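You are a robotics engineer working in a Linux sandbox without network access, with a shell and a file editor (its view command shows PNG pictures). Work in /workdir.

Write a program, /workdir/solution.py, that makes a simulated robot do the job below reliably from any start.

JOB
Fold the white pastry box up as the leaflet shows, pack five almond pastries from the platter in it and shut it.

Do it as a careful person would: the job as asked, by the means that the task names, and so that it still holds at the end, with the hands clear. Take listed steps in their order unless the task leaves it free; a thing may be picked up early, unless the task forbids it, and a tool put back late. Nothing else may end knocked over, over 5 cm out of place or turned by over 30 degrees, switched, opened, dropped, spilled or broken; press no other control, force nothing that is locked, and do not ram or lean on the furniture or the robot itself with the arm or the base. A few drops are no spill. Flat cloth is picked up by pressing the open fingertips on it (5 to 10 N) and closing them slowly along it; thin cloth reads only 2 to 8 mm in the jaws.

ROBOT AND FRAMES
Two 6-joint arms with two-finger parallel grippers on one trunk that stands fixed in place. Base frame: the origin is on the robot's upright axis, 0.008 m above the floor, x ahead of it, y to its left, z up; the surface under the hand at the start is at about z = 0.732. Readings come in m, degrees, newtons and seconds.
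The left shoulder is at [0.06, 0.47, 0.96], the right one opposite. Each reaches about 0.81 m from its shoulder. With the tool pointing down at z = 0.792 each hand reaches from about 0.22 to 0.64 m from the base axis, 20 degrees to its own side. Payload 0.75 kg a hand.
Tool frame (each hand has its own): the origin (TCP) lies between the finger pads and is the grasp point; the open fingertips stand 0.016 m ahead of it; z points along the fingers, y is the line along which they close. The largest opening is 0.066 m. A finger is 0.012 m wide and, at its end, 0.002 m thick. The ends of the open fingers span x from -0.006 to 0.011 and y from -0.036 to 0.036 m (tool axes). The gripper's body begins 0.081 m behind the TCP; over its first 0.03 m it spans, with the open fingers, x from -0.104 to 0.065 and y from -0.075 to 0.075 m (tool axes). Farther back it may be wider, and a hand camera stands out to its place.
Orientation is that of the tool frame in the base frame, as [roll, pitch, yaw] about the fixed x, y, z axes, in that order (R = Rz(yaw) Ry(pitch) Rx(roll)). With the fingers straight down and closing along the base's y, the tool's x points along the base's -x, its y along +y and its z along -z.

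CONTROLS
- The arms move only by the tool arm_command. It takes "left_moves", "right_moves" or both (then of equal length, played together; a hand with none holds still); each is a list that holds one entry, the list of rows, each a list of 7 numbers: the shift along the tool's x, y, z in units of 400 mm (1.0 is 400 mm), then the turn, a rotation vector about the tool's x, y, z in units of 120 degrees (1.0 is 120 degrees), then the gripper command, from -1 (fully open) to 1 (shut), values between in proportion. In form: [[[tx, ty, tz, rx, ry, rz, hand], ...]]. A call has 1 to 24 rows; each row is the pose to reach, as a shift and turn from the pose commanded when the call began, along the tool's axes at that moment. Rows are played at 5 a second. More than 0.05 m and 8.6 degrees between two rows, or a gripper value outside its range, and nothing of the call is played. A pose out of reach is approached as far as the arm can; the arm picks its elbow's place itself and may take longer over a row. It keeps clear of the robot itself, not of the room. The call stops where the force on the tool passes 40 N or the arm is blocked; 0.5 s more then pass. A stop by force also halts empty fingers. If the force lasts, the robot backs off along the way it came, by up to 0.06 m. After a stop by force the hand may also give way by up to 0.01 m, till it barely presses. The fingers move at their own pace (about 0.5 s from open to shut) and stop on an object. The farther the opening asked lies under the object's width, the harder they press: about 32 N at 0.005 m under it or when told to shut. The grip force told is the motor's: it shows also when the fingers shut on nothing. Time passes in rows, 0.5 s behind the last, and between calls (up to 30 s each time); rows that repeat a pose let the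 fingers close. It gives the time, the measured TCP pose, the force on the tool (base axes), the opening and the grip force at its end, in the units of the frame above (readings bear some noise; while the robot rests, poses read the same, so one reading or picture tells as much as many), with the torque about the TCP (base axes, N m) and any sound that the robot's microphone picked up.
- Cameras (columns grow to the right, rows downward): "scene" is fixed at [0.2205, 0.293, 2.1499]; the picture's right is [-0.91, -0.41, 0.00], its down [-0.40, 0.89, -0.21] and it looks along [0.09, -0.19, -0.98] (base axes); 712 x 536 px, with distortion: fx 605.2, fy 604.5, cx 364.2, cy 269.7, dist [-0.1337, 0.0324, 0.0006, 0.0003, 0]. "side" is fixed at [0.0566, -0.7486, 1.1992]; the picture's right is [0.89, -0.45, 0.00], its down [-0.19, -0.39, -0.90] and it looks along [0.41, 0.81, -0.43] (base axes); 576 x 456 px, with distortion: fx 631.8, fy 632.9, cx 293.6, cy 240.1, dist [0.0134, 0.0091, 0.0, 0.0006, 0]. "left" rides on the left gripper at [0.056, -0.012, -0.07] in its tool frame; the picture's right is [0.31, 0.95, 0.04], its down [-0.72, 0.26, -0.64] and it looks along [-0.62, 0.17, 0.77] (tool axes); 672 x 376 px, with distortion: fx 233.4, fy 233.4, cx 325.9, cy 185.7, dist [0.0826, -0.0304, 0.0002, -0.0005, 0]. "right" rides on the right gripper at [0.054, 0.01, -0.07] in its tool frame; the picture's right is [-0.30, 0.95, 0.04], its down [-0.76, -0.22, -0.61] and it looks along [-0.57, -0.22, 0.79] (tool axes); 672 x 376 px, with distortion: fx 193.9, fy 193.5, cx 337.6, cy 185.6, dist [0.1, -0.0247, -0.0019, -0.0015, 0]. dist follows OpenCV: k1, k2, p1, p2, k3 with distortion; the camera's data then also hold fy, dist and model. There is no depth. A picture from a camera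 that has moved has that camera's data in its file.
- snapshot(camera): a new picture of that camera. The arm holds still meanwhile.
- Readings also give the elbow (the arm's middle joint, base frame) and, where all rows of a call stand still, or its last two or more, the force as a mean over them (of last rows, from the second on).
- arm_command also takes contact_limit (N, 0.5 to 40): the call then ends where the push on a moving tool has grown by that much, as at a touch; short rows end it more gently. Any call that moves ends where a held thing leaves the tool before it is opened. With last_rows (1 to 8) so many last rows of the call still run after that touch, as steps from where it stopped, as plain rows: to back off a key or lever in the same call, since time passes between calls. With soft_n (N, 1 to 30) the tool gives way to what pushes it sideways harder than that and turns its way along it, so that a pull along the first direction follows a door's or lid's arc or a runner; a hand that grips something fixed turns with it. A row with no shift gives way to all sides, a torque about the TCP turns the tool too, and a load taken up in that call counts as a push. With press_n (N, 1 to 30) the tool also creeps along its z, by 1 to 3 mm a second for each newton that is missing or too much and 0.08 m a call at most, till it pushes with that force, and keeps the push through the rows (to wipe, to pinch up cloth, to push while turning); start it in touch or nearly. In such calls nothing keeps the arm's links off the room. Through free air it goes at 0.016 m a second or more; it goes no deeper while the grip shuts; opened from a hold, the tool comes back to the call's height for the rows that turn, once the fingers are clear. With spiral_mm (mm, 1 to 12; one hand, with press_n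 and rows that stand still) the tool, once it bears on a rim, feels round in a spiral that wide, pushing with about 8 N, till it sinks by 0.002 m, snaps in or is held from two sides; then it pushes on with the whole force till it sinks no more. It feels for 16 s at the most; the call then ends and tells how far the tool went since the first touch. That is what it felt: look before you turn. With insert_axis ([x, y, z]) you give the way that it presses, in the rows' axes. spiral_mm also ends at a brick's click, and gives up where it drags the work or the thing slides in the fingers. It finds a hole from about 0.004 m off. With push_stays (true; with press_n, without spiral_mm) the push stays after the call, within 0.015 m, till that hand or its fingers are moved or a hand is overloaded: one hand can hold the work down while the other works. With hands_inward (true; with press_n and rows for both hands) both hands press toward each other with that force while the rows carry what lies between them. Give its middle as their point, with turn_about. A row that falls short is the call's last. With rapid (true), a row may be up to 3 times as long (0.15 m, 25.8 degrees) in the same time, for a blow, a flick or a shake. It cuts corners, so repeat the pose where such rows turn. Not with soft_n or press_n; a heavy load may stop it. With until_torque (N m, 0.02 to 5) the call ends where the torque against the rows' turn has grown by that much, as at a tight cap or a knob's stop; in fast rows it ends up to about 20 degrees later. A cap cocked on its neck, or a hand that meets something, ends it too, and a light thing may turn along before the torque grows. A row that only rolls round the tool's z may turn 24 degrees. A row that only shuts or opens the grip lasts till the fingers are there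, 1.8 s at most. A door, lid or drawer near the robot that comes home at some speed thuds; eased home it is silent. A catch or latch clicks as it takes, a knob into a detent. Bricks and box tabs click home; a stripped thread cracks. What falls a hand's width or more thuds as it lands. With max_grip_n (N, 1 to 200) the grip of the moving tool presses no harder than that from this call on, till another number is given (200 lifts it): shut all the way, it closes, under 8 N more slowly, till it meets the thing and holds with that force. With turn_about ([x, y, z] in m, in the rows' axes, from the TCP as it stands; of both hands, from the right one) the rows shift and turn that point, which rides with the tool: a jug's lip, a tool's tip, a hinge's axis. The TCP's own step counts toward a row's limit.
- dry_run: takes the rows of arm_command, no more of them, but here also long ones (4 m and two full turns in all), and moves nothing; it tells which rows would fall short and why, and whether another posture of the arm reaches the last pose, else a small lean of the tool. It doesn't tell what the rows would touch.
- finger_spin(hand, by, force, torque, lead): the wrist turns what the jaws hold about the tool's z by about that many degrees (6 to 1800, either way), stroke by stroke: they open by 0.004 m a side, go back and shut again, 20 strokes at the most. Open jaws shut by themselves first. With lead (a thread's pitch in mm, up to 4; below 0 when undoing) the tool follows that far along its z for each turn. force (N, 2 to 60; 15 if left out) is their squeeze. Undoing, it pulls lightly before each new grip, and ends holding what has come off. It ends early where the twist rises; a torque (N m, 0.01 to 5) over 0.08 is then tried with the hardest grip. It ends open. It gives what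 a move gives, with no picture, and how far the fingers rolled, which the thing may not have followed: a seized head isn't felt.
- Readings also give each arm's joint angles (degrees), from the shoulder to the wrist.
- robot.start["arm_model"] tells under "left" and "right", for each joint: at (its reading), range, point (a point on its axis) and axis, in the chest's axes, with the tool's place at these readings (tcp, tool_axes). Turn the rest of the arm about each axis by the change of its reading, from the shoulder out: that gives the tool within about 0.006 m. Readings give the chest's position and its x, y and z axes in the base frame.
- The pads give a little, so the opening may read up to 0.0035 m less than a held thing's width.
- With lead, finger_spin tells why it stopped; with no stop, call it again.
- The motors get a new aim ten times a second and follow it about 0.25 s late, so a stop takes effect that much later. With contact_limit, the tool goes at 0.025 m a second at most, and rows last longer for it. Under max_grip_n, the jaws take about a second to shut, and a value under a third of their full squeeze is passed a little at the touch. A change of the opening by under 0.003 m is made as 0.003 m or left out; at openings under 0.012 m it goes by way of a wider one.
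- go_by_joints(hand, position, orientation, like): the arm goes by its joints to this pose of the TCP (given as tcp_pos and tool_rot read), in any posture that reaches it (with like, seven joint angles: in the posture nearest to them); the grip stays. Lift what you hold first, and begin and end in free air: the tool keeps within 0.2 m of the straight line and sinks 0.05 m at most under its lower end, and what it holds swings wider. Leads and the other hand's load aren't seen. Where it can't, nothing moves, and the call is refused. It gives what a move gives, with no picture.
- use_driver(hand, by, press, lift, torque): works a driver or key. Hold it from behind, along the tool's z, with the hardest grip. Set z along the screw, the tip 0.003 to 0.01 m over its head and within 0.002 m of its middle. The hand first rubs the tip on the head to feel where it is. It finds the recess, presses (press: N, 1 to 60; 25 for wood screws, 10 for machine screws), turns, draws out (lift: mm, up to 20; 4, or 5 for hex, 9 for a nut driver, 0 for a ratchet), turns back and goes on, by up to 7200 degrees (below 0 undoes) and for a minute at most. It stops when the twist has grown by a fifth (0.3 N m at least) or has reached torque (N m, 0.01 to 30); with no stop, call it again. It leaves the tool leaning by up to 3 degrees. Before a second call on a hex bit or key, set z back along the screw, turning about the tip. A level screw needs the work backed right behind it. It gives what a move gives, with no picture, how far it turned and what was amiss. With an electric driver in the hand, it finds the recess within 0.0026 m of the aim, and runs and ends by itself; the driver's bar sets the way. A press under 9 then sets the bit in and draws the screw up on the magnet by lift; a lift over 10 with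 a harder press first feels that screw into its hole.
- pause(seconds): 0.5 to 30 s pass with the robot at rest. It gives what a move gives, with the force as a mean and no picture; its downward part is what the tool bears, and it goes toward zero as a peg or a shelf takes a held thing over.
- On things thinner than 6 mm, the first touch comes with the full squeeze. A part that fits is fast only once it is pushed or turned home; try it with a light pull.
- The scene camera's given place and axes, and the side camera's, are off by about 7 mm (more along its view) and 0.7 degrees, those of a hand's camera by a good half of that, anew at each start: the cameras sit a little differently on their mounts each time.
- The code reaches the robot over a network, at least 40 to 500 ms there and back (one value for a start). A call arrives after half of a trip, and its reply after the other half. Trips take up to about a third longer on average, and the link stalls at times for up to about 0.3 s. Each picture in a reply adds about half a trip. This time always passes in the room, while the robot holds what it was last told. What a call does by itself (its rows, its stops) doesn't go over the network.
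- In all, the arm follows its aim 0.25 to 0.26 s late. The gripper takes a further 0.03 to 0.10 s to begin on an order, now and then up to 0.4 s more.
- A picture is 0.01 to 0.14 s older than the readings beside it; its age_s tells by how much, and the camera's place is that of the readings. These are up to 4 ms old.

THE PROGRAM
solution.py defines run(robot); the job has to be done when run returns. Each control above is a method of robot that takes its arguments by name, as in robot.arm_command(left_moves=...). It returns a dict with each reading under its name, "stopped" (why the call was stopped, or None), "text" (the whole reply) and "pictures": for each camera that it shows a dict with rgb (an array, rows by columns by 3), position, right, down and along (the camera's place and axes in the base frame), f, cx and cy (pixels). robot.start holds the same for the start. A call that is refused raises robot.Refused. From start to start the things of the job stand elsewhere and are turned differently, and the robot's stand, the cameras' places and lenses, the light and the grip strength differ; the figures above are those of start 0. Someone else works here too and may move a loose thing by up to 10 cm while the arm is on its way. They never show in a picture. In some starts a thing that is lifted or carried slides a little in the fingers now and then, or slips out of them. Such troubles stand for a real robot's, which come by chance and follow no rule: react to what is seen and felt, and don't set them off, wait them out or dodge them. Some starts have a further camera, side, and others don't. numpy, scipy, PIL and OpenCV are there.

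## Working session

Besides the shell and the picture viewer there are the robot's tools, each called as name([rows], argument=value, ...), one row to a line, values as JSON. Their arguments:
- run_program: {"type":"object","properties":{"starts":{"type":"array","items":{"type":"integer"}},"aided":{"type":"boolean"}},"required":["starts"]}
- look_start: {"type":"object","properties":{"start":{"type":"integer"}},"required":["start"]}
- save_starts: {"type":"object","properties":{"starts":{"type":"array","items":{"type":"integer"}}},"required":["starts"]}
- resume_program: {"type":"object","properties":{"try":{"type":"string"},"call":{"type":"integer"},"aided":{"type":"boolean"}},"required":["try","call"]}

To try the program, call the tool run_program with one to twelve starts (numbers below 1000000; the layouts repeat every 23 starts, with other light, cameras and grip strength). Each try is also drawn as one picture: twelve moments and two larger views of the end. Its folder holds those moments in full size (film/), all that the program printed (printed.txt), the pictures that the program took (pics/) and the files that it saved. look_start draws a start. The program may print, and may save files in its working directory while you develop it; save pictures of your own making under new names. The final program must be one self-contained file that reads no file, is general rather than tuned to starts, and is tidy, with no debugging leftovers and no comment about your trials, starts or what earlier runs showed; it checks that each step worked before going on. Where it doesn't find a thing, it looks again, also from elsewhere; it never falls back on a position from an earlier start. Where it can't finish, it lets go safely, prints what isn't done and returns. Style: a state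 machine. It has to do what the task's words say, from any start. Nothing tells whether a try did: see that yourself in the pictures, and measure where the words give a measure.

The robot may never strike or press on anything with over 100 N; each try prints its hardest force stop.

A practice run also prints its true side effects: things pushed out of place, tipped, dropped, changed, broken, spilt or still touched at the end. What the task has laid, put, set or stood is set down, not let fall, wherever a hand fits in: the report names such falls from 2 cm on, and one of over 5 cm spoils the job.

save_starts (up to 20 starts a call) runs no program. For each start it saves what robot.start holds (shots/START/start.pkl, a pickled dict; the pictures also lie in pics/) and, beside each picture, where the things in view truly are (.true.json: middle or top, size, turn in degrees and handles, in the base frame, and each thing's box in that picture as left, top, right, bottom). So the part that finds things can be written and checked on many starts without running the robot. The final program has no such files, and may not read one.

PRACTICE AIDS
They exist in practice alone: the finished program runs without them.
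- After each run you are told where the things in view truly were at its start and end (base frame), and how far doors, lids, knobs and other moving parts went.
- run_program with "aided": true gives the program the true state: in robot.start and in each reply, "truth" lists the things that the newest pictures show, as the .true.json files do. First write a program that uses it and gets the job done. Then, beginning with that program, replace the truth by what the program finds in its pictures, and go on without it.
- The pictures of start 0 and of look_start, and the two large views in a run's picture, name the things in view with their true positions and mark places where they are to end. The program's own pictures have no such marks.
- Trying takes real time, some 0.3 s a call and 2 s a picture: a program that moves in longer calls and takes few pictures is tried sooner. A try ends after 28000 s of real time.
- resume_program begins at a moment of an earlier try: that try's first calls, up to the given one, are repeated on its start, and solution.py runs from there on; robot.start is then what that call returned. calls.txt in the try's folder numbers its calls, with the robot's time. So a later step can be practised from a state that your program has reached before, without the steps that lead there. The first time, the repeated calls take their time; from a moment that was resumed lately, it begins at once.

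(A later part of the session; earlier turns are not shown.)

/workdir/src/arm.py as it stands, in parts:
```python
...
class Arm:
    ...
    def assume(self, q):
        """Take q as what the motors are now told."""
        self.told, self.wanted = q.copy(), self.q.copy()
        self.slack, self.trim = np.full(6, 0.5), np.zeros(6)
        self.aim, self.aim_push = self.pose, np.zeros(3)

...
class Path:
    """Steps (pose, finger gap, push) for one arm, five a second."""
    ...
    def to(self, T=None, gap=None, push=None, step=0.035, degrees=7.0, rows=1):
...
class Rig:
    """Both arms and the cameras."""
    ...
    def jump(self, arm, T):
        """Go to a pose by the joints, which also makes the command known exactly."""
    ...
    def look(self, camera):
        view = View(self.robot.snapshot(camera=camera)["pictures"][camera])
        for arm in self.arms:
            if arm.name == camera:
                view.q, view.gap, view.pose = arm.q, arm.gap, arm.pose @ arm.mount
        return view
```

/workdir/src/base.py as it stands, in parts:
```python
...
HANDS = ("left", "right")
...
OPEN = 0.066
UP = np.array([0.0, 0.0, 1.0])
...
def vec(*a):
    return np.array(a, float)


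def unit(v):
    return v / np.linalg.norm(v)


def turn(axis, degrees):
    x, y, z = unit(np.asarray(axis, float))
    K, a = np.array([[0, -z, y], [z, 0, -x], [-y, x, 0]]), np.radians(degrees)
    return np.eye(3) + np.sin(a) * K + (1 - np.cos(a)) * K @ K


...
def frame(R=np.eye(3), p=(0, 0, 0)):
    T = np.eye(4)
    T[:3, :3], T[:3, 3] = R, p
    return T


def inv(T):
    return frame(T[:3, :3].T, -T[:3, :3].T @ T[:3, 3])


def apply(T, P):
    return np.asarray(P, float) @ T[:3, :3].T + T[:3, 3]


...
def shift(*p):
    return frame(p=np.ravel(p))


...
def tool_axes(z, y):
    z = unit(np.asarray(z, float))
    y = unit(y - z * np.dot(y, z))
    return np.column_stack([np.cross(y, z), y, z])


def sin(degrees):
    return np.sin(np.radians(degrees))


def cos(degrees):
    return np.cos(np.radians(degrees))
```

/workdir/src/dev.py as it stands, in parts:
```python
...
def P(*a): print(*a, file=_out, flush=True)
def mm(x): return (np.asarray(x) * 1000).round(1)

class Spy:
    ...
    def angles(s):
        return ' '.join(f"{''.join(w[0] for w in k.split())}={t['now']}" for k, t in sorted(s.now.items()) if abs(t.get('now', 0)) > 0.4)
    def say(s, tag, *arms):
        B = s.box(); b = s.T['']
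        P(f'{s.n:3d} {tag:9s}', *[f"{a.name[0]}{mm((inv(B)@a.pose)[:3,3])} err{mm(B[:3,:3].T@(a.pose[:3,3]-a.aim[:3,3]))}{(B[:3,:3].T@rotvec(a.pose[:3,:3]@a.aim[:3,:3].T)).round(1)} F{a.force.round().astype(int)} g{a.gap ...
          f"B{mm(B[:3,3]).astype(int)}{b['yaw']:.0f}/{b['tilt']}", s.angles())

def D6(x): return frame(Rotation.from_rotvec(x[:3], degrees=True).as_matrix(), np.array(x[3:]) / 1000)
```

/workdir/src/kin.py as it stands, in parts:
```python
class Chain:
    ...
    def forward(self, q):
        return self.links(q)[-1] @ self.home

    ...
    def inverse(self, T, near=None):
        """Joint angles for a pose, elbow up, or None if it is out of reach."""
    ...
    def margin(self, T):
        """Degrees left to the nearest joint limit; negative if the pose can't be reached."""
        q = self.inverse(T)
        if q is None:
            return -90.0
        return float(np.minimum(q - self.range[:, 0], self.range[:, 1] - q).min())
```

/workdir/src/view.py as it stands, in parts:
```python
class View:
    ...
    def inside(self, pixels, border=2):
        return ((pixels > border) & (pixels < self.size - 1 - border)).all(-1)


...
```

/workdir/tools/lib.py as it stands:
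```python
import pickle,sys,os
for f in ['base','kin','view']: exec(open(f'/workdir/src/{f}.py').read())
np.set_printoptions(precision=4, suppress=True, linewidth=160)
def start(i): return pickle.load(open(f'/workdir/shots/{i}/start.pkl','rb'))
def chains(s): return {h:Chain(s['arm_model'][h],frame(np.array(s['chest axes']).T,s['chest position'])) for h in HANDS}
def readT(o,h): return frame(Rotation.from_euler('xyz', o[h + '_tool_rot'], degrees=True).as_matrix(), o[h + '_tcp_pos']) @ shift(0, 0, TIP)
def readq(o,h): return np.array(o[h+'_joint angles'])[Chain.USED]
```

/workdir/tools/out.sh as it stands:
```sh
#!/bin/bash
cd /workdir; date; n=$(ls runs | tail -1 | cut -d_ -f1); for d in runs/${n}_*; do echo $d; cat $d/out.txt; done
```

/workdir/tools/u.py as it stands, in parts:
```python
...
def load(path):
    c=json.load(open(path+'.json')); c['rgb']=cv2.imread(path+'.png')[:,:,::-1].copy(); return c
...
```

View /workdir/pics/a.png

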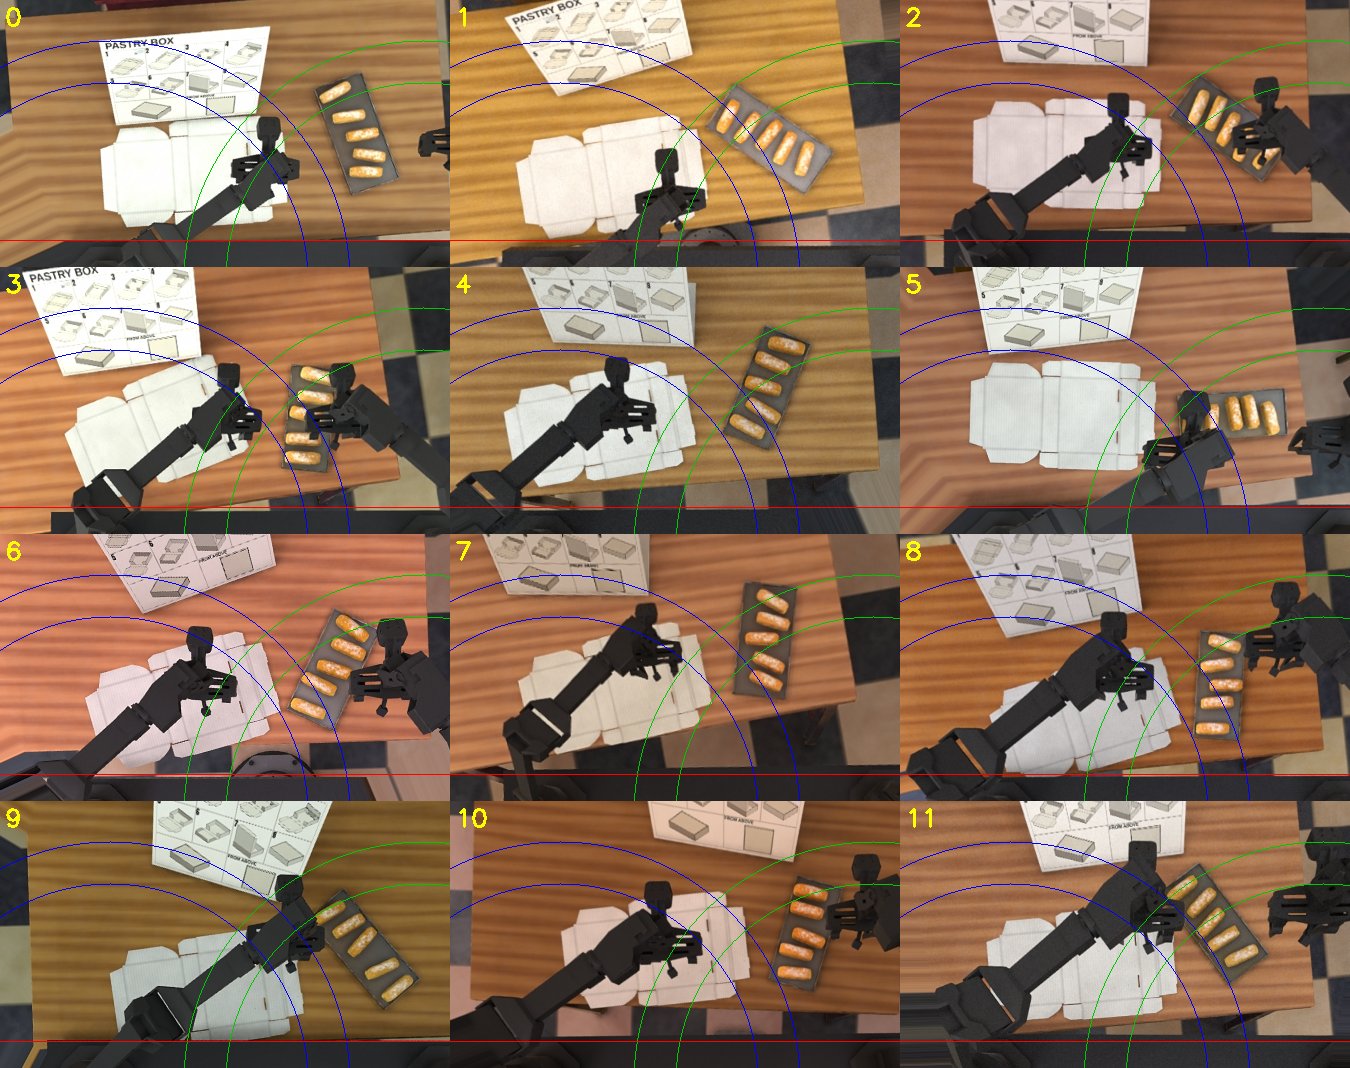

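```bash
cd /workdir
cat > src/box.py <<'EOF'


CARD = 0.003
HALF = CARD / 2


def mirrored(half):
    return half + [(-x, y) for x, y in half[::-1]]


def blank():
    """The die-cut blank: name -> (parent, hinge point, outward direction, outline), flat, in mm.

    x runs from the near side to the far side, y from the front wall to the lid.
    """
    parts = {
        "floor": (None, (0, 0), (0, 1), mirrored([(111.5, -91.6), (111.5, 91.6)])),
        "front": ("floor", (0, -91.6), (0, -1), mirrored([(111.5, -140.8), (111.5, -91.6)])),
        "rim": ("front", (0, -140.8), (0, -1), mirrored([(109.2, -147.5), (109.2, -140.8)])),
        "inner": ("rim", (0, -147.5), (0, -1),
                  mirrored([(45, -195.1), (45, -198.2), (78, -198.2), (78, -195.1), (106.4, -195.1), (108.9, -147.5)])),
        "back": ("floor", (0, 91.6), (0, 1), mirrored([(111.5, 91.6), (111.5, 140.8)])),
        "lid": ("back", (0, 140.8), (0, 1), mirrored([(107.5, 140.8), (107.5, 314)])),
        "flap": ("lid", (0, 314), (0, 1), mirrored([(102.7, 314), (91, 355.3)])),
    }
    for side, s in (("near", -1), ("far", 1)):
        for name, parent, hinge, out, outline in (
                ("side", "floor", (111.5, 0), (1, 0), [(111.5, -88.2), (161.1, -88.2), (161.1, 88.2), (111.5, 88.2)]),
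                ("front ear", side + " side", (136.8, -88.2), (0, -1),
                 [(113.8, -148.6), (149, -148.6), (159.2, -130), (159.2, -88.2), (113.8, -88.2)]),
                ("back ear", side + " side", (136.8, 88.2), (0, 1),
                 [(113.8, 88.2), (159.2, 88.2), (159.2, 126), (149, 144.4), (113.8, 144.4)]),
                ("wing", "lid", (106.6, 227.5), (1, 0),
                 [(106.6, 146), (118, 149.5), (128, 158), (138.2, 171.9), (148.5, 191.2), (148.5, 291.7), (106.6, 307.8)])):
            parts[f"{side} {name}"] = (parent, (s * hinge[0], hinge[1]), (s * out[0], out[1]),
                                       [(s * x, y) for x, y in outline][::s])
    return parts


class Panel:
    """A stiff part of the blank. Its frame: x along its crease, y across the panel, z to the box's inside."""

    def __init__(self, parent, hinge, out, outline):
        self.parent = parent
        self.flat = frame(tool_axes(UP, vec(*out, 0)), vec(*hinge, 0) / 1000)
        self.outline = apply(inv(self.flat), np.c_[outline, np.zeros(len(outline))] / 1000)
        self.length = self.outline[:, 1].max()


PANELS = {name: Panel(*data) for name, data in blank().items()}


class Box:
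    """Where the box's floor is and how far each crease is bent."""

    def __init__(self, pose, angles=None):
        self.pose = pose
        self.angles = {name: 0.0 for name in PANELS} | (angles or {})

    def crease(self, name):
        """The frame that the panel would have if its own crease were flat."""
        parent = PANELS[name].parent
        return self.pose if parent is None else self.panel(parent) @ inv(PANELS[parent].flat) @ PANELS[name].flat

    def panel(self, name):
        return self.crease(name) @ frame(turn((1, 0, 0), self.angles[name]))

    def bent(self, angles):
        return Box(self.pose, self.angles | angles)
EOF
cat >> src/dev.py <<'EOF'

NAMES = {'front wall': 'front', 'wall top': 'rim', 'inner wall': 'inner', 'back wall': 'back', 'lid': 'lid', 'lid flap': 'flap'}
for _a, _b in (('left', 'near'), ('right', 'far')):
    for _c, _d in (('side', 'side'), ('front ear', 'front ear'), ('back ear', 'back ear'), ('lid wing', 'wing')): NAMES[f'{_a} {_c}'] = f'{_b} {_d}'
def true_box(s, z=None):
    box = Box(s.box(), {NAMES[k]: t['now'] for k, t in s.T.items() if k in NAMES})
    A = [(apply(inv(box.pose), box.crease(NAMES[k])[:3, 3]), t['pivot']) for k, t in s.now.items() if k in NAMES] + [(np.zeros(3), s.T['']['centre'])]
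    if len(A) > 3:
        a, b = (np.array([complex(*x[i][:2]) for x in A]) for i in (0, 1))
        r = ((b - b.mean()) * (a - a.mean()).conj()).sum(); r /= abs(r); c = b.mean() - r * a.mean()
        box.pose = frame(turn(UP, np.degrees(np.angle(r))), (c.real, c.imag, box.pose[2, 3]))
    if z: box.pose[2, 3] = z
    return box
EOF
sed -i "s/\['base','kin','view'\]/['base','kin','view','arm','box']/" tools/lib.py
cat > exp/common.py <<'EOF'

def straddle(H, at, phi, gap, flip=1, along=0.0, lean=0.0):
    """tool pose: inner fingertip at (y,z)=at in crease frame H, fingers close along direction phi"""
    y = vec(0, cos(phi), sin(phi)); z = vec(0, sin(phi), -cos(phi))
    return H @ frame(tool_axes(z, flip * y) @ turn((0, 1, 0), lean), vec(along, *at) + y * gap / 2)

class X:
    def __init__(x, robot, p=(0.4, 0.25, 0.93)):
        x.s = Spy(robot)
        if 'arm_model' not in robot.start or 'left' not in robot.start.get('pictures', {}):
            x.s.start = dict(robot.start); x.s.start['arm_model'] = MODEL
            x.s.start['pictures'] = {h: x.s.snapshot(camera=h)['pictures'][h] for h in HANDS}
        x.rig = Rig(x.s); x.L = L = x.rig.left; x.R = x.rig.right
        x.rig.jump(L, shift(0, 0, 0.01) @ L.pose)
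        L.offset = vec(0.62, 0.07, 0.14, -1.72, -0.26, 0.89); L.mount = D6([0.24, -0.54, -0.01, 1.56, 4.57, -2.75]) @ L.mount; L.assume(L.told)
        x.rig.look('scene')
    @property
    def box(x): return true_box(x.s, 0.7414)
    def go(x, tag, *a, arm=None, **k):
        arm = arm or x.L
        x.rig.play(Path(arm).to(*a, **k)); x.s.say(tag, arm)
    def play(x, tag, p, **k):
        x.rig.play(p, **k); x.s.say(tag, p.arm)
    def travel(x, T, gap, z=0.83, arm=None):
        L = arm or x.L; p = Path(L); A = L.aim
        A = shift(0, 0, max(0, z - A[2, 3])) @ A; B = shift(0, 0, max(0, z - T[2, 3])) @ T
        p.to(A, push=0); qa, qb = L.chain.inverse(A), L.chain.inverse(B)
        n = int(np.abs(qa - qb).max() / 7) + 1
        for t in np.arange(1, n + 1) / n: p.to(L.chain.forward(qa + t * (qb - qa)), gap)
        x.rig.play(p.to(T, step=0.02))
    def best(x, f, opts, arm=None):
        L = arm or x.L
        m = [min(min(L.margin(T) for T in f(o)), 25) for o in opts]; i = int(np.argmax(m)); P('  best', opts[i], round(m[i], 1)); return opts[i]
    def lift(x, name, Lf=None, top=42, along=0.0, press=15, sq=0.007):
        L = x.L; H = x.box.crease(name); Lf = Lf or PANELS[name].length; a = 0.005; at = (-a, HALF); g = Lf + a
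        x.o = o = x.best(lambda o: [straddle(H, at, phi, g, *o) for phi in (-3, 20, 45)], [(f, along, l) for l in (0,) for f in (1, -1)])
        x.travel(straddle(H, (-a - 0.002, 0.012), -2.5, g + 0.006, *o), g + 0.006)
        p = Path(L).to(straddle(H, (-a - 0.002, HALF + 0.001), -2.5, g + 0.006, *o), step=0.004)
        p.to(straddle(H, at, -2.7, g, *o), g, push=(0, 0, -2)).to().to(push=(0, 0, -press)).to(gap=g - sq).to()
        x.play('squeeze', p); p = Path(L)
        for phi in np.arange(3, top + 1, 6.5): p.to(straddle(H, (-a + 0.002, HALF), phi, g - 0.002, *o))
        x.play('lift', p)
        x.go('open', straddle(H, at, phi, g + 0.006, *o), g + 0.006, push=(0, 0, -5), rows=2)
    def ratchet(x, name, goal, Lf=None, top=45, angle=None):
        L = x.L; b = x.box; H = b.crease(name); Lf = Lf or PANELS[name].length; a = 0.005; at = (-a, HALF); o = x.o
        th = angle or b.angles[name]
        gap = lambda th, phi: a * cos(phi) - HALF * sin(phi) + Lf * cos(th - phi) + HALF * sin(th - phi) - 0.096 * Lf * sin(th - phi)
        p = Path(L); g = min(OPEN, Lf + a + 0.006)
        p.to(straddle(H, at, 0, g, *o), g, push=(0, 0, -5))
        g = gap(th, 0)
        p.to(straddle(H, at, 0, g, *o), g, push=(0, 0, -10), rows=3).to(gap=max(0, g - 0.005)).to()
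        x.play('take', p); p = Path(L)
        end = min(top, goal - th)
        for phi in np.linspace(0, end, 8)[1:]:
            g = gap(th + phi, phi); p.to(straddle(H, at, phi, g, *o), max(0, g - 0.005))
        x.play(f'to{th+end:.0f}', p); p = Path(L)
        for phi in np.linspace(end, end - 25, 5)[1:]:
            g = gap(th + phi, phi); p.to(straddle(H, at, phi, g, *o), max(0, g - 0.005))
        g = min(OPEN, g + 0.012)
        x.play('let', p.to(straddle(H, at, phi, g, *o), g, push=(0, 0, -5), rows=2))
    def fold(x, name, goal=90, **k):
        x.lift(name, **k)
        for i in range(5):
            th = x.box.angles[name]
            if th > goal - 4 or th < 5: break
            x.ratchet(name, goal + 25)
        x.go('up', shift(0, 0, 0.08) @ x.L.aim, push=0)
    def ear(x, name, goal=120):
        L = x.L; b = x.box; H = b.crease(name); th = b.angles[name]
        c = H[:3, 3]; sg = np.sign(H[2, 0]); out = unit(H[:3, 1] * vec(1, 1, 0))
        def pose(a, flip):
            d = turn(UP, sg * a) @ out
            return frame(tool_axes(-UP, flip * np.cross(UP, d)), c * vec(1, 1, 0) + d * 0.033 + UP * (0.7414 + 0.018)) @ shift(-0.003, 0, 0)
        f = x.best(lambda f: [pose(a, f) for a in np.linspace(th, goal, 20)], [1, -1])
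        x.travel(pose(th, f), 0.025)
        x.go('pinch', gap=0, rows=3); p = Path(L)
        for a in np.linspace(th, goal, 18): p.to(pose(a, f))
        x.play('twist', p); p = Path(L)
        for a in np.linspace(goal, 90, 5): p.to(pose(a, f))
        x.play('let', p.to(gap=0.02, rows=2))
        x.go('up', shift(0, 0, 0.06) @ L.aim)
EOF
python3 -c "
import pickle;print('MODEL =',pickle.load(open('shots/2/start.pkl','rb'))['arm_model'])" >> exp/common.py
cat > exp/e4.py <<'EOF'
def run(robot):
    x=X(robot)
    x.fold('near side'); x.rig.look('side')
    x.fold('far side'); x.rig.look('side')
    for n in('far front ear','far back ear','near back ear','near front ear'): x.ear(n)
    x.rig.look('side')
EOF
cat > tools/mx.sh <<'EOF'
#!/bin/bash
/workdir/tools/mk.sh src/base.py src/kin.py src/view.py src/arm.py src/box.py src/dev.py exp/common.py "$@"
EOF
chmod +x tools/mx.sh; tools/mx.sh exp/e4.py
```

```text
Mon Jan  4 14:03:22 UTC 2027
```

run_program(starts=[2], aided=true)

```text
start 2: the program crashed; ended at 41 s after 16 calls; force stops 0; side effects: none; picture: runs/008_start2/film.png
truly, at the start (base frame, m): white pastry box middle [0.411, 0.2, 0.741], turned 0.0 degrees; almond pastry middle [0.442, -0.242, 0.756], turned -24.0 degrees; white pastry box inside top [0.411, 0.201, 0.743], turned 0.0 degrees; almond pastry middle [0.414, -0.311, 0.756], turned 137.0 degrees; almond pastry middle [0.486, -0.195, 0.756], turned -28.0 degrees; almond pastry middle [0.548, -0.107, 0.756], turned -23.0 degrees; almond pastry middle [0.532, -0.158, 0.756], turned 157.0 degrees; white pastry box left front ear middle [0.274, 0.083, 0.741], turned to -0.0 degrees (shut 90.0, open 0.0); white pastry box front wall middle [0.41, 0.083, 0.741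], turned to -0.0 degrees (shut 90.0, open 0.0); white pastry box wall top middle [0.41, 0.055, 0.741], turned to -0.0 degrees (shut 90.0, open 0.0); white pastry box left side middle [0.275, 0.201, 0.741], turned to 0.0 degrees (shut 90.0, open 0.0); white pastry box inner wall middle [0.41, 0.028, 0.741], turned to -0.0 degrees (shut 90.0, open 0.0); platter middle [0.49, -0.202, 0.745], turned 145.0 degrees; white pastry box left back ear middle [0.276, 0.316, 0.741], turned to 0.0 degrees (shut 90.0, open 0.0); white pastry box back wall middle [0.412, 0.316, 0.741], turned to -0.0 degrees (shut 90.0, open 0.0); white pastry box right front ear middle [0.546, 0.081, 0.741], turned to -0.0 degrees (shut 90.0, open 0.0)
truly, at the end (base frame, m): white pastry box middle [0.408, 0.2, 0.741], turned 0.0 degrees; almond pastry middle [0.442, -0.242, 0.756], turned -24.0 degrees; white pastry box inside top [0.408, 0.201, 0.743], turned 0.0 degrees; almond pastry middle [0.414, -0.311, 0.756], turned 137.0 degrees; almond pastry middle [0.486, -0.195, 0.756], turned -28.0 degrees; almond pastry middle [0.548, -0.107, 0.756], turned -23.0 degrees; almond pastry middle [0.532, -0.158, 0.756], turned 157.0 degrees; white pastry box right side middle [0.544, 0.199, 0.743], turned to 2.9 degrees (shut 90.0, open 0.0); white pastry box right front ear middle [0.543, 0.081, 0.743], turned to 0.0 degrees (shut 90.0, open 0.0); white pastry box right back ear middle [0.545, 0.314, 0.743], turned to 0.0 degrees (shut 90.0, open 0.0); white pastry box front wall middle [0.407, 0.083, 0.741], turned to 0.0 degrees (shut 90.0, open 0.0); white pastry box back wall middle [0.409, 0.316, 0.741], turned to -0.0 degrees (shut 90.0, open 0.0); white pastry box wall top middle [0.407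, 0.055, 0.741], turned to -0.0 degrees (shut 90.0, open 0.0); white pastry box inner wall middle [0.407, 0.028, 0.741], turned to 0.0 degrees (shut 90.0, open 0.0); leaflet middle [0.769, 0.254, 0.873], turned -91.0 degrees; white pastry box right lid wing middle [0.536, 0.429, 0.741], turned to 0.0 degrees (shut 90.0, open 0.0)
truly, parts that move: white pastry box left front ear turns from 90 (shut) to 0 (open) degrees: -0 at the start, -0 to -0 on the way, 0 at the end; white pastry box front wall turns from 90 (shut) to 0 (open) degrees: -0 at the start, -0 to -0 on the way, 0 at the end; white pastry box wall top turns from 90 (shut) to 0 (open) degrees: -0 at the start, -0 to -0 on the way, -0 at the end; white pastry box left side turns from 90 (shut) to 0 (open) degrees: 0 at the start, 0 to 0.1 on the way, 0.1 at the end; white pastry box inner wall turns from 90 (shut) to 0 (open) degrees: -0 at the start, -0 to -0 on the way, 0 at the end; white pastry box left back ear turns from 90 (shut) to 0 (open) degrees: 0 at the start, 0 to 0 on the way, 0 at the end; white pastry box back wall turns from 90 (shut) to 0 (open) degrees: -0 at the start, -0 to -0 on the way, -0 at the end; white pastry box right front ear turns from 90 (shut) to 0 (open) degrees: -0 at the start, -0 to -0 on the way, 0 at the end
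Traceback (most recent call last):
  File "solution.py", line 564, in run
    for n in('far front ear','far back ear','near back ear','near front ear'): x.ear(n)
                                                                               ~~~~~^^^
  File "solution.py", line 552, in ear
    x.travel(pose(th, f), 0.025)
    ~~~~~~~~^^^^^^^^^^^^^^^^^^^^
  File "solution.py", line 505, in travel
    n = int(np.abs(qa - qb).max() / 7) + 1
                   ~~~^~~~
TypeError: unsupported operand type(s) for -: 'float' and 'NoneType'
```

```bash
/workdir/tools/out.sh
```

```text
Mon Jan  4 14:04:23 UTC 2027
runs/008_start2
  best (1, 0.0, 0) 24.9
  4 squeeze   l[-135.5    4.5    0.3] err[-1.6  2.9 -0.3][ 0.1 -0.1  0.4] F[-5  4 22] g51.1/7.2 B[411 199 741]0/0 
  5 lift      l[-126.7    3.7   18.7] err[ 1.4  3.4 -0.8][ 0.  -0.4  0. ] F[-6  7 19] g46.1/0.0 B[411 199 741]0/0 
  6 open      l[-131.6    4.3   23.6] err[-2.5  2.8  1.4][0.5 0.7 0.1] F[ 6 -2  1] g59.5/0.0 B[411 199 741]0/0 
  7 up        l[-127.8    1.8  100. ] err[ 1.3  1.5 -2.1][ 0.4  0.  -0.1] F[ 0  1 -6] g60.7/0.1 B[411 199 741]0/0 
  best (1, 0.0, 0) 11.8
 12 squeeze   l[132.7   0.1  -0.2] err[-0.9  0.9 -0.8][-0.1  0.3 -0.1] F[-9  6 21] g52.8/11.2 B[411 199 741]0/0 
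 13 lift      l[125.    0.4  17.5] err[-3.9  1.1 -1.9][-0.2  0.7  0.3] F[ 8 -8  5] g46.1/0.0 B[410 199 741]0/0 rs=2.9
 14 open      l[130.1  -0.7  22.6] err[-1.8  1.1  0.4][ 0.4  0.3 -0.1] F[-5  3  0] g60.0/0.0 B[408 200 741]0/0 rs=2.9
 15 up        l[133.1  -2.1 101. ] err[ 1.2 -0.4 -1.2][0.1 0.  0.1] F[ 0  0 -6] g60.2/0.0 B[408 200 741]0/0 rs=2.9
  best 1 -90.0
```

```bash
cd /workdir && ls -la . src exp tools runs
```

```text
.:
total 72
drwxr-xr-x 10 agent agent  4096 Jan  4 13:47 .
drwxr-xr-x 22 root  root   4096 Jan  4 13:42 ..
drwxr-xr-x  2 agent agent  4096 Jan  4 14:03 __pycache__
drwxr-xr-x  2 agent agent  4096 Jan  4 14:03 exp
drwxr-xr-x  2 agent agent  4096 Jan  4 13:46 pics
drwxr-xr-x 11 agent agent  4096 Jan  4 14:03 runs
drwxr-xr-x 14 agent agent  4096 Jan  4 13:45 shots
-rw-r--r--  1 agent agent 27403 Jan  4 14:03 solution.py
drwxr-xr-x  2 agent agent  4096 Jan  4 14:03 src
drwxr-xr-x  3 agent agent  4096 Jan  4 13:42 start0
drwxr-xr-x  2 agent agent  4096 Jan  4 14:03 tools

exp:
total 32
drwxr-xr-x  2 agent agent 4096 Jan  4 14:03 .
drwxr-xr-x 10 agent agent 4096 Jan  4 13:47 ..
-rw-r--r--  1 agent agent 6375 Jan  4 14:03 common.py
-rw-r--r--  1 agent agent 1272 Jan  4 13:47 e1.py
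-rw-r--r--  1 agent agent 1752 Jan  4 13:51 e2.py
-rw-r--r--  1 agent agent 1423 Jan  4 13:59 e3.py
-rw-r--r--  1 agent agent  229 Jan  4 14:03 e4.py

runs:
total 44
drwxr-xr-x 11 agent agent 4096 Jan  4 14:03 .
drwxr-xr-x 10 agent agent 4096 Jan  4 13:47 ..
drwxr-xr-x  4 agent agent 4096 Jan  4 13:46 002_start2
drwxr-xr-x  4 agent agent 4096 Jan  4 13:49 003_start2
drwxr-xr-x  4 agent agent 4096 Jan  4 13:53 004_start2
drwxr-xr-x  4 agent agent 4096 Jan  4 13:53 004_start6
drwxr-xr-x  4 agent agent 4096 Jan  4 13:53 004_start9
drwxr-xr-x  4 agent agent 4096 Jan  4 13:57 005_start2
drwxr-xr-x  4 agent agent 4096 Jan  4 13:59 006_start2
drwxr-xr-x  4 agent agent 4096 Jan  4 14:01 007_start2
drwxr-xr-x  4 agent agent 4096 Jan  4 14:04 008_start2

src:
total 36
drwxr-xr-x  2 agent agent 4096 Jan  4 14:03 .
drwxr-xr-x 10 agent agent 4096 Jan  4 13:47 ..
-rw-r--r--  1 agent agent 7346 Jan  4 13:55 arm.py
-rw-r--r--  1 agent agent 1474 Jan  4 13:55 base.py
-rw-r--r--  1 agent agent 3102 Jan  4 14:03 box.py
-rw-r--r--  1 agent agent 2810 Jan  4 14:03 dev.py
-rw-r--r--  1 agent agent 3802 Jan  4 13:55 kin.py
-rw-r--r--  1 agent agent 2265 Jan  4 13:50 view.py

tools:
total 44
drwxr-xr-x  2 agent agent 4096 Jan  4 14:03 .
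drwxr-xr-x 10 agent agent 4096 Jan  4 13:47 ..
-rw-r--r--  1 agent agent 2042 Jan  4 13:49 boxes.pkl
-rw-r--r--  1 agent agent 2175 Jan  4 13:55 cal.py
-rw-r--r--  1 agent agent 2504 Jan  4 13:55 fing.py
-rw-r--r--  1 agent agent 2962 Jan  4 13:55 fit0.py
-rw-r--r--  1 agent agent  575 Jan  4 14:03 lib.py
-rwxr-xr-x  1 agent agent   91 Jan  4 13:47 mk.sh
-rwxr-xr-x  1 agent agent  120 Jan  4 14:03 mx.sh
-rwxr-xr-x  1 agent agent  124 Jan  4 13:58 out.sh
-rw-r--r--  1 agent agent  876 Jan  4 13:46 u.py
```

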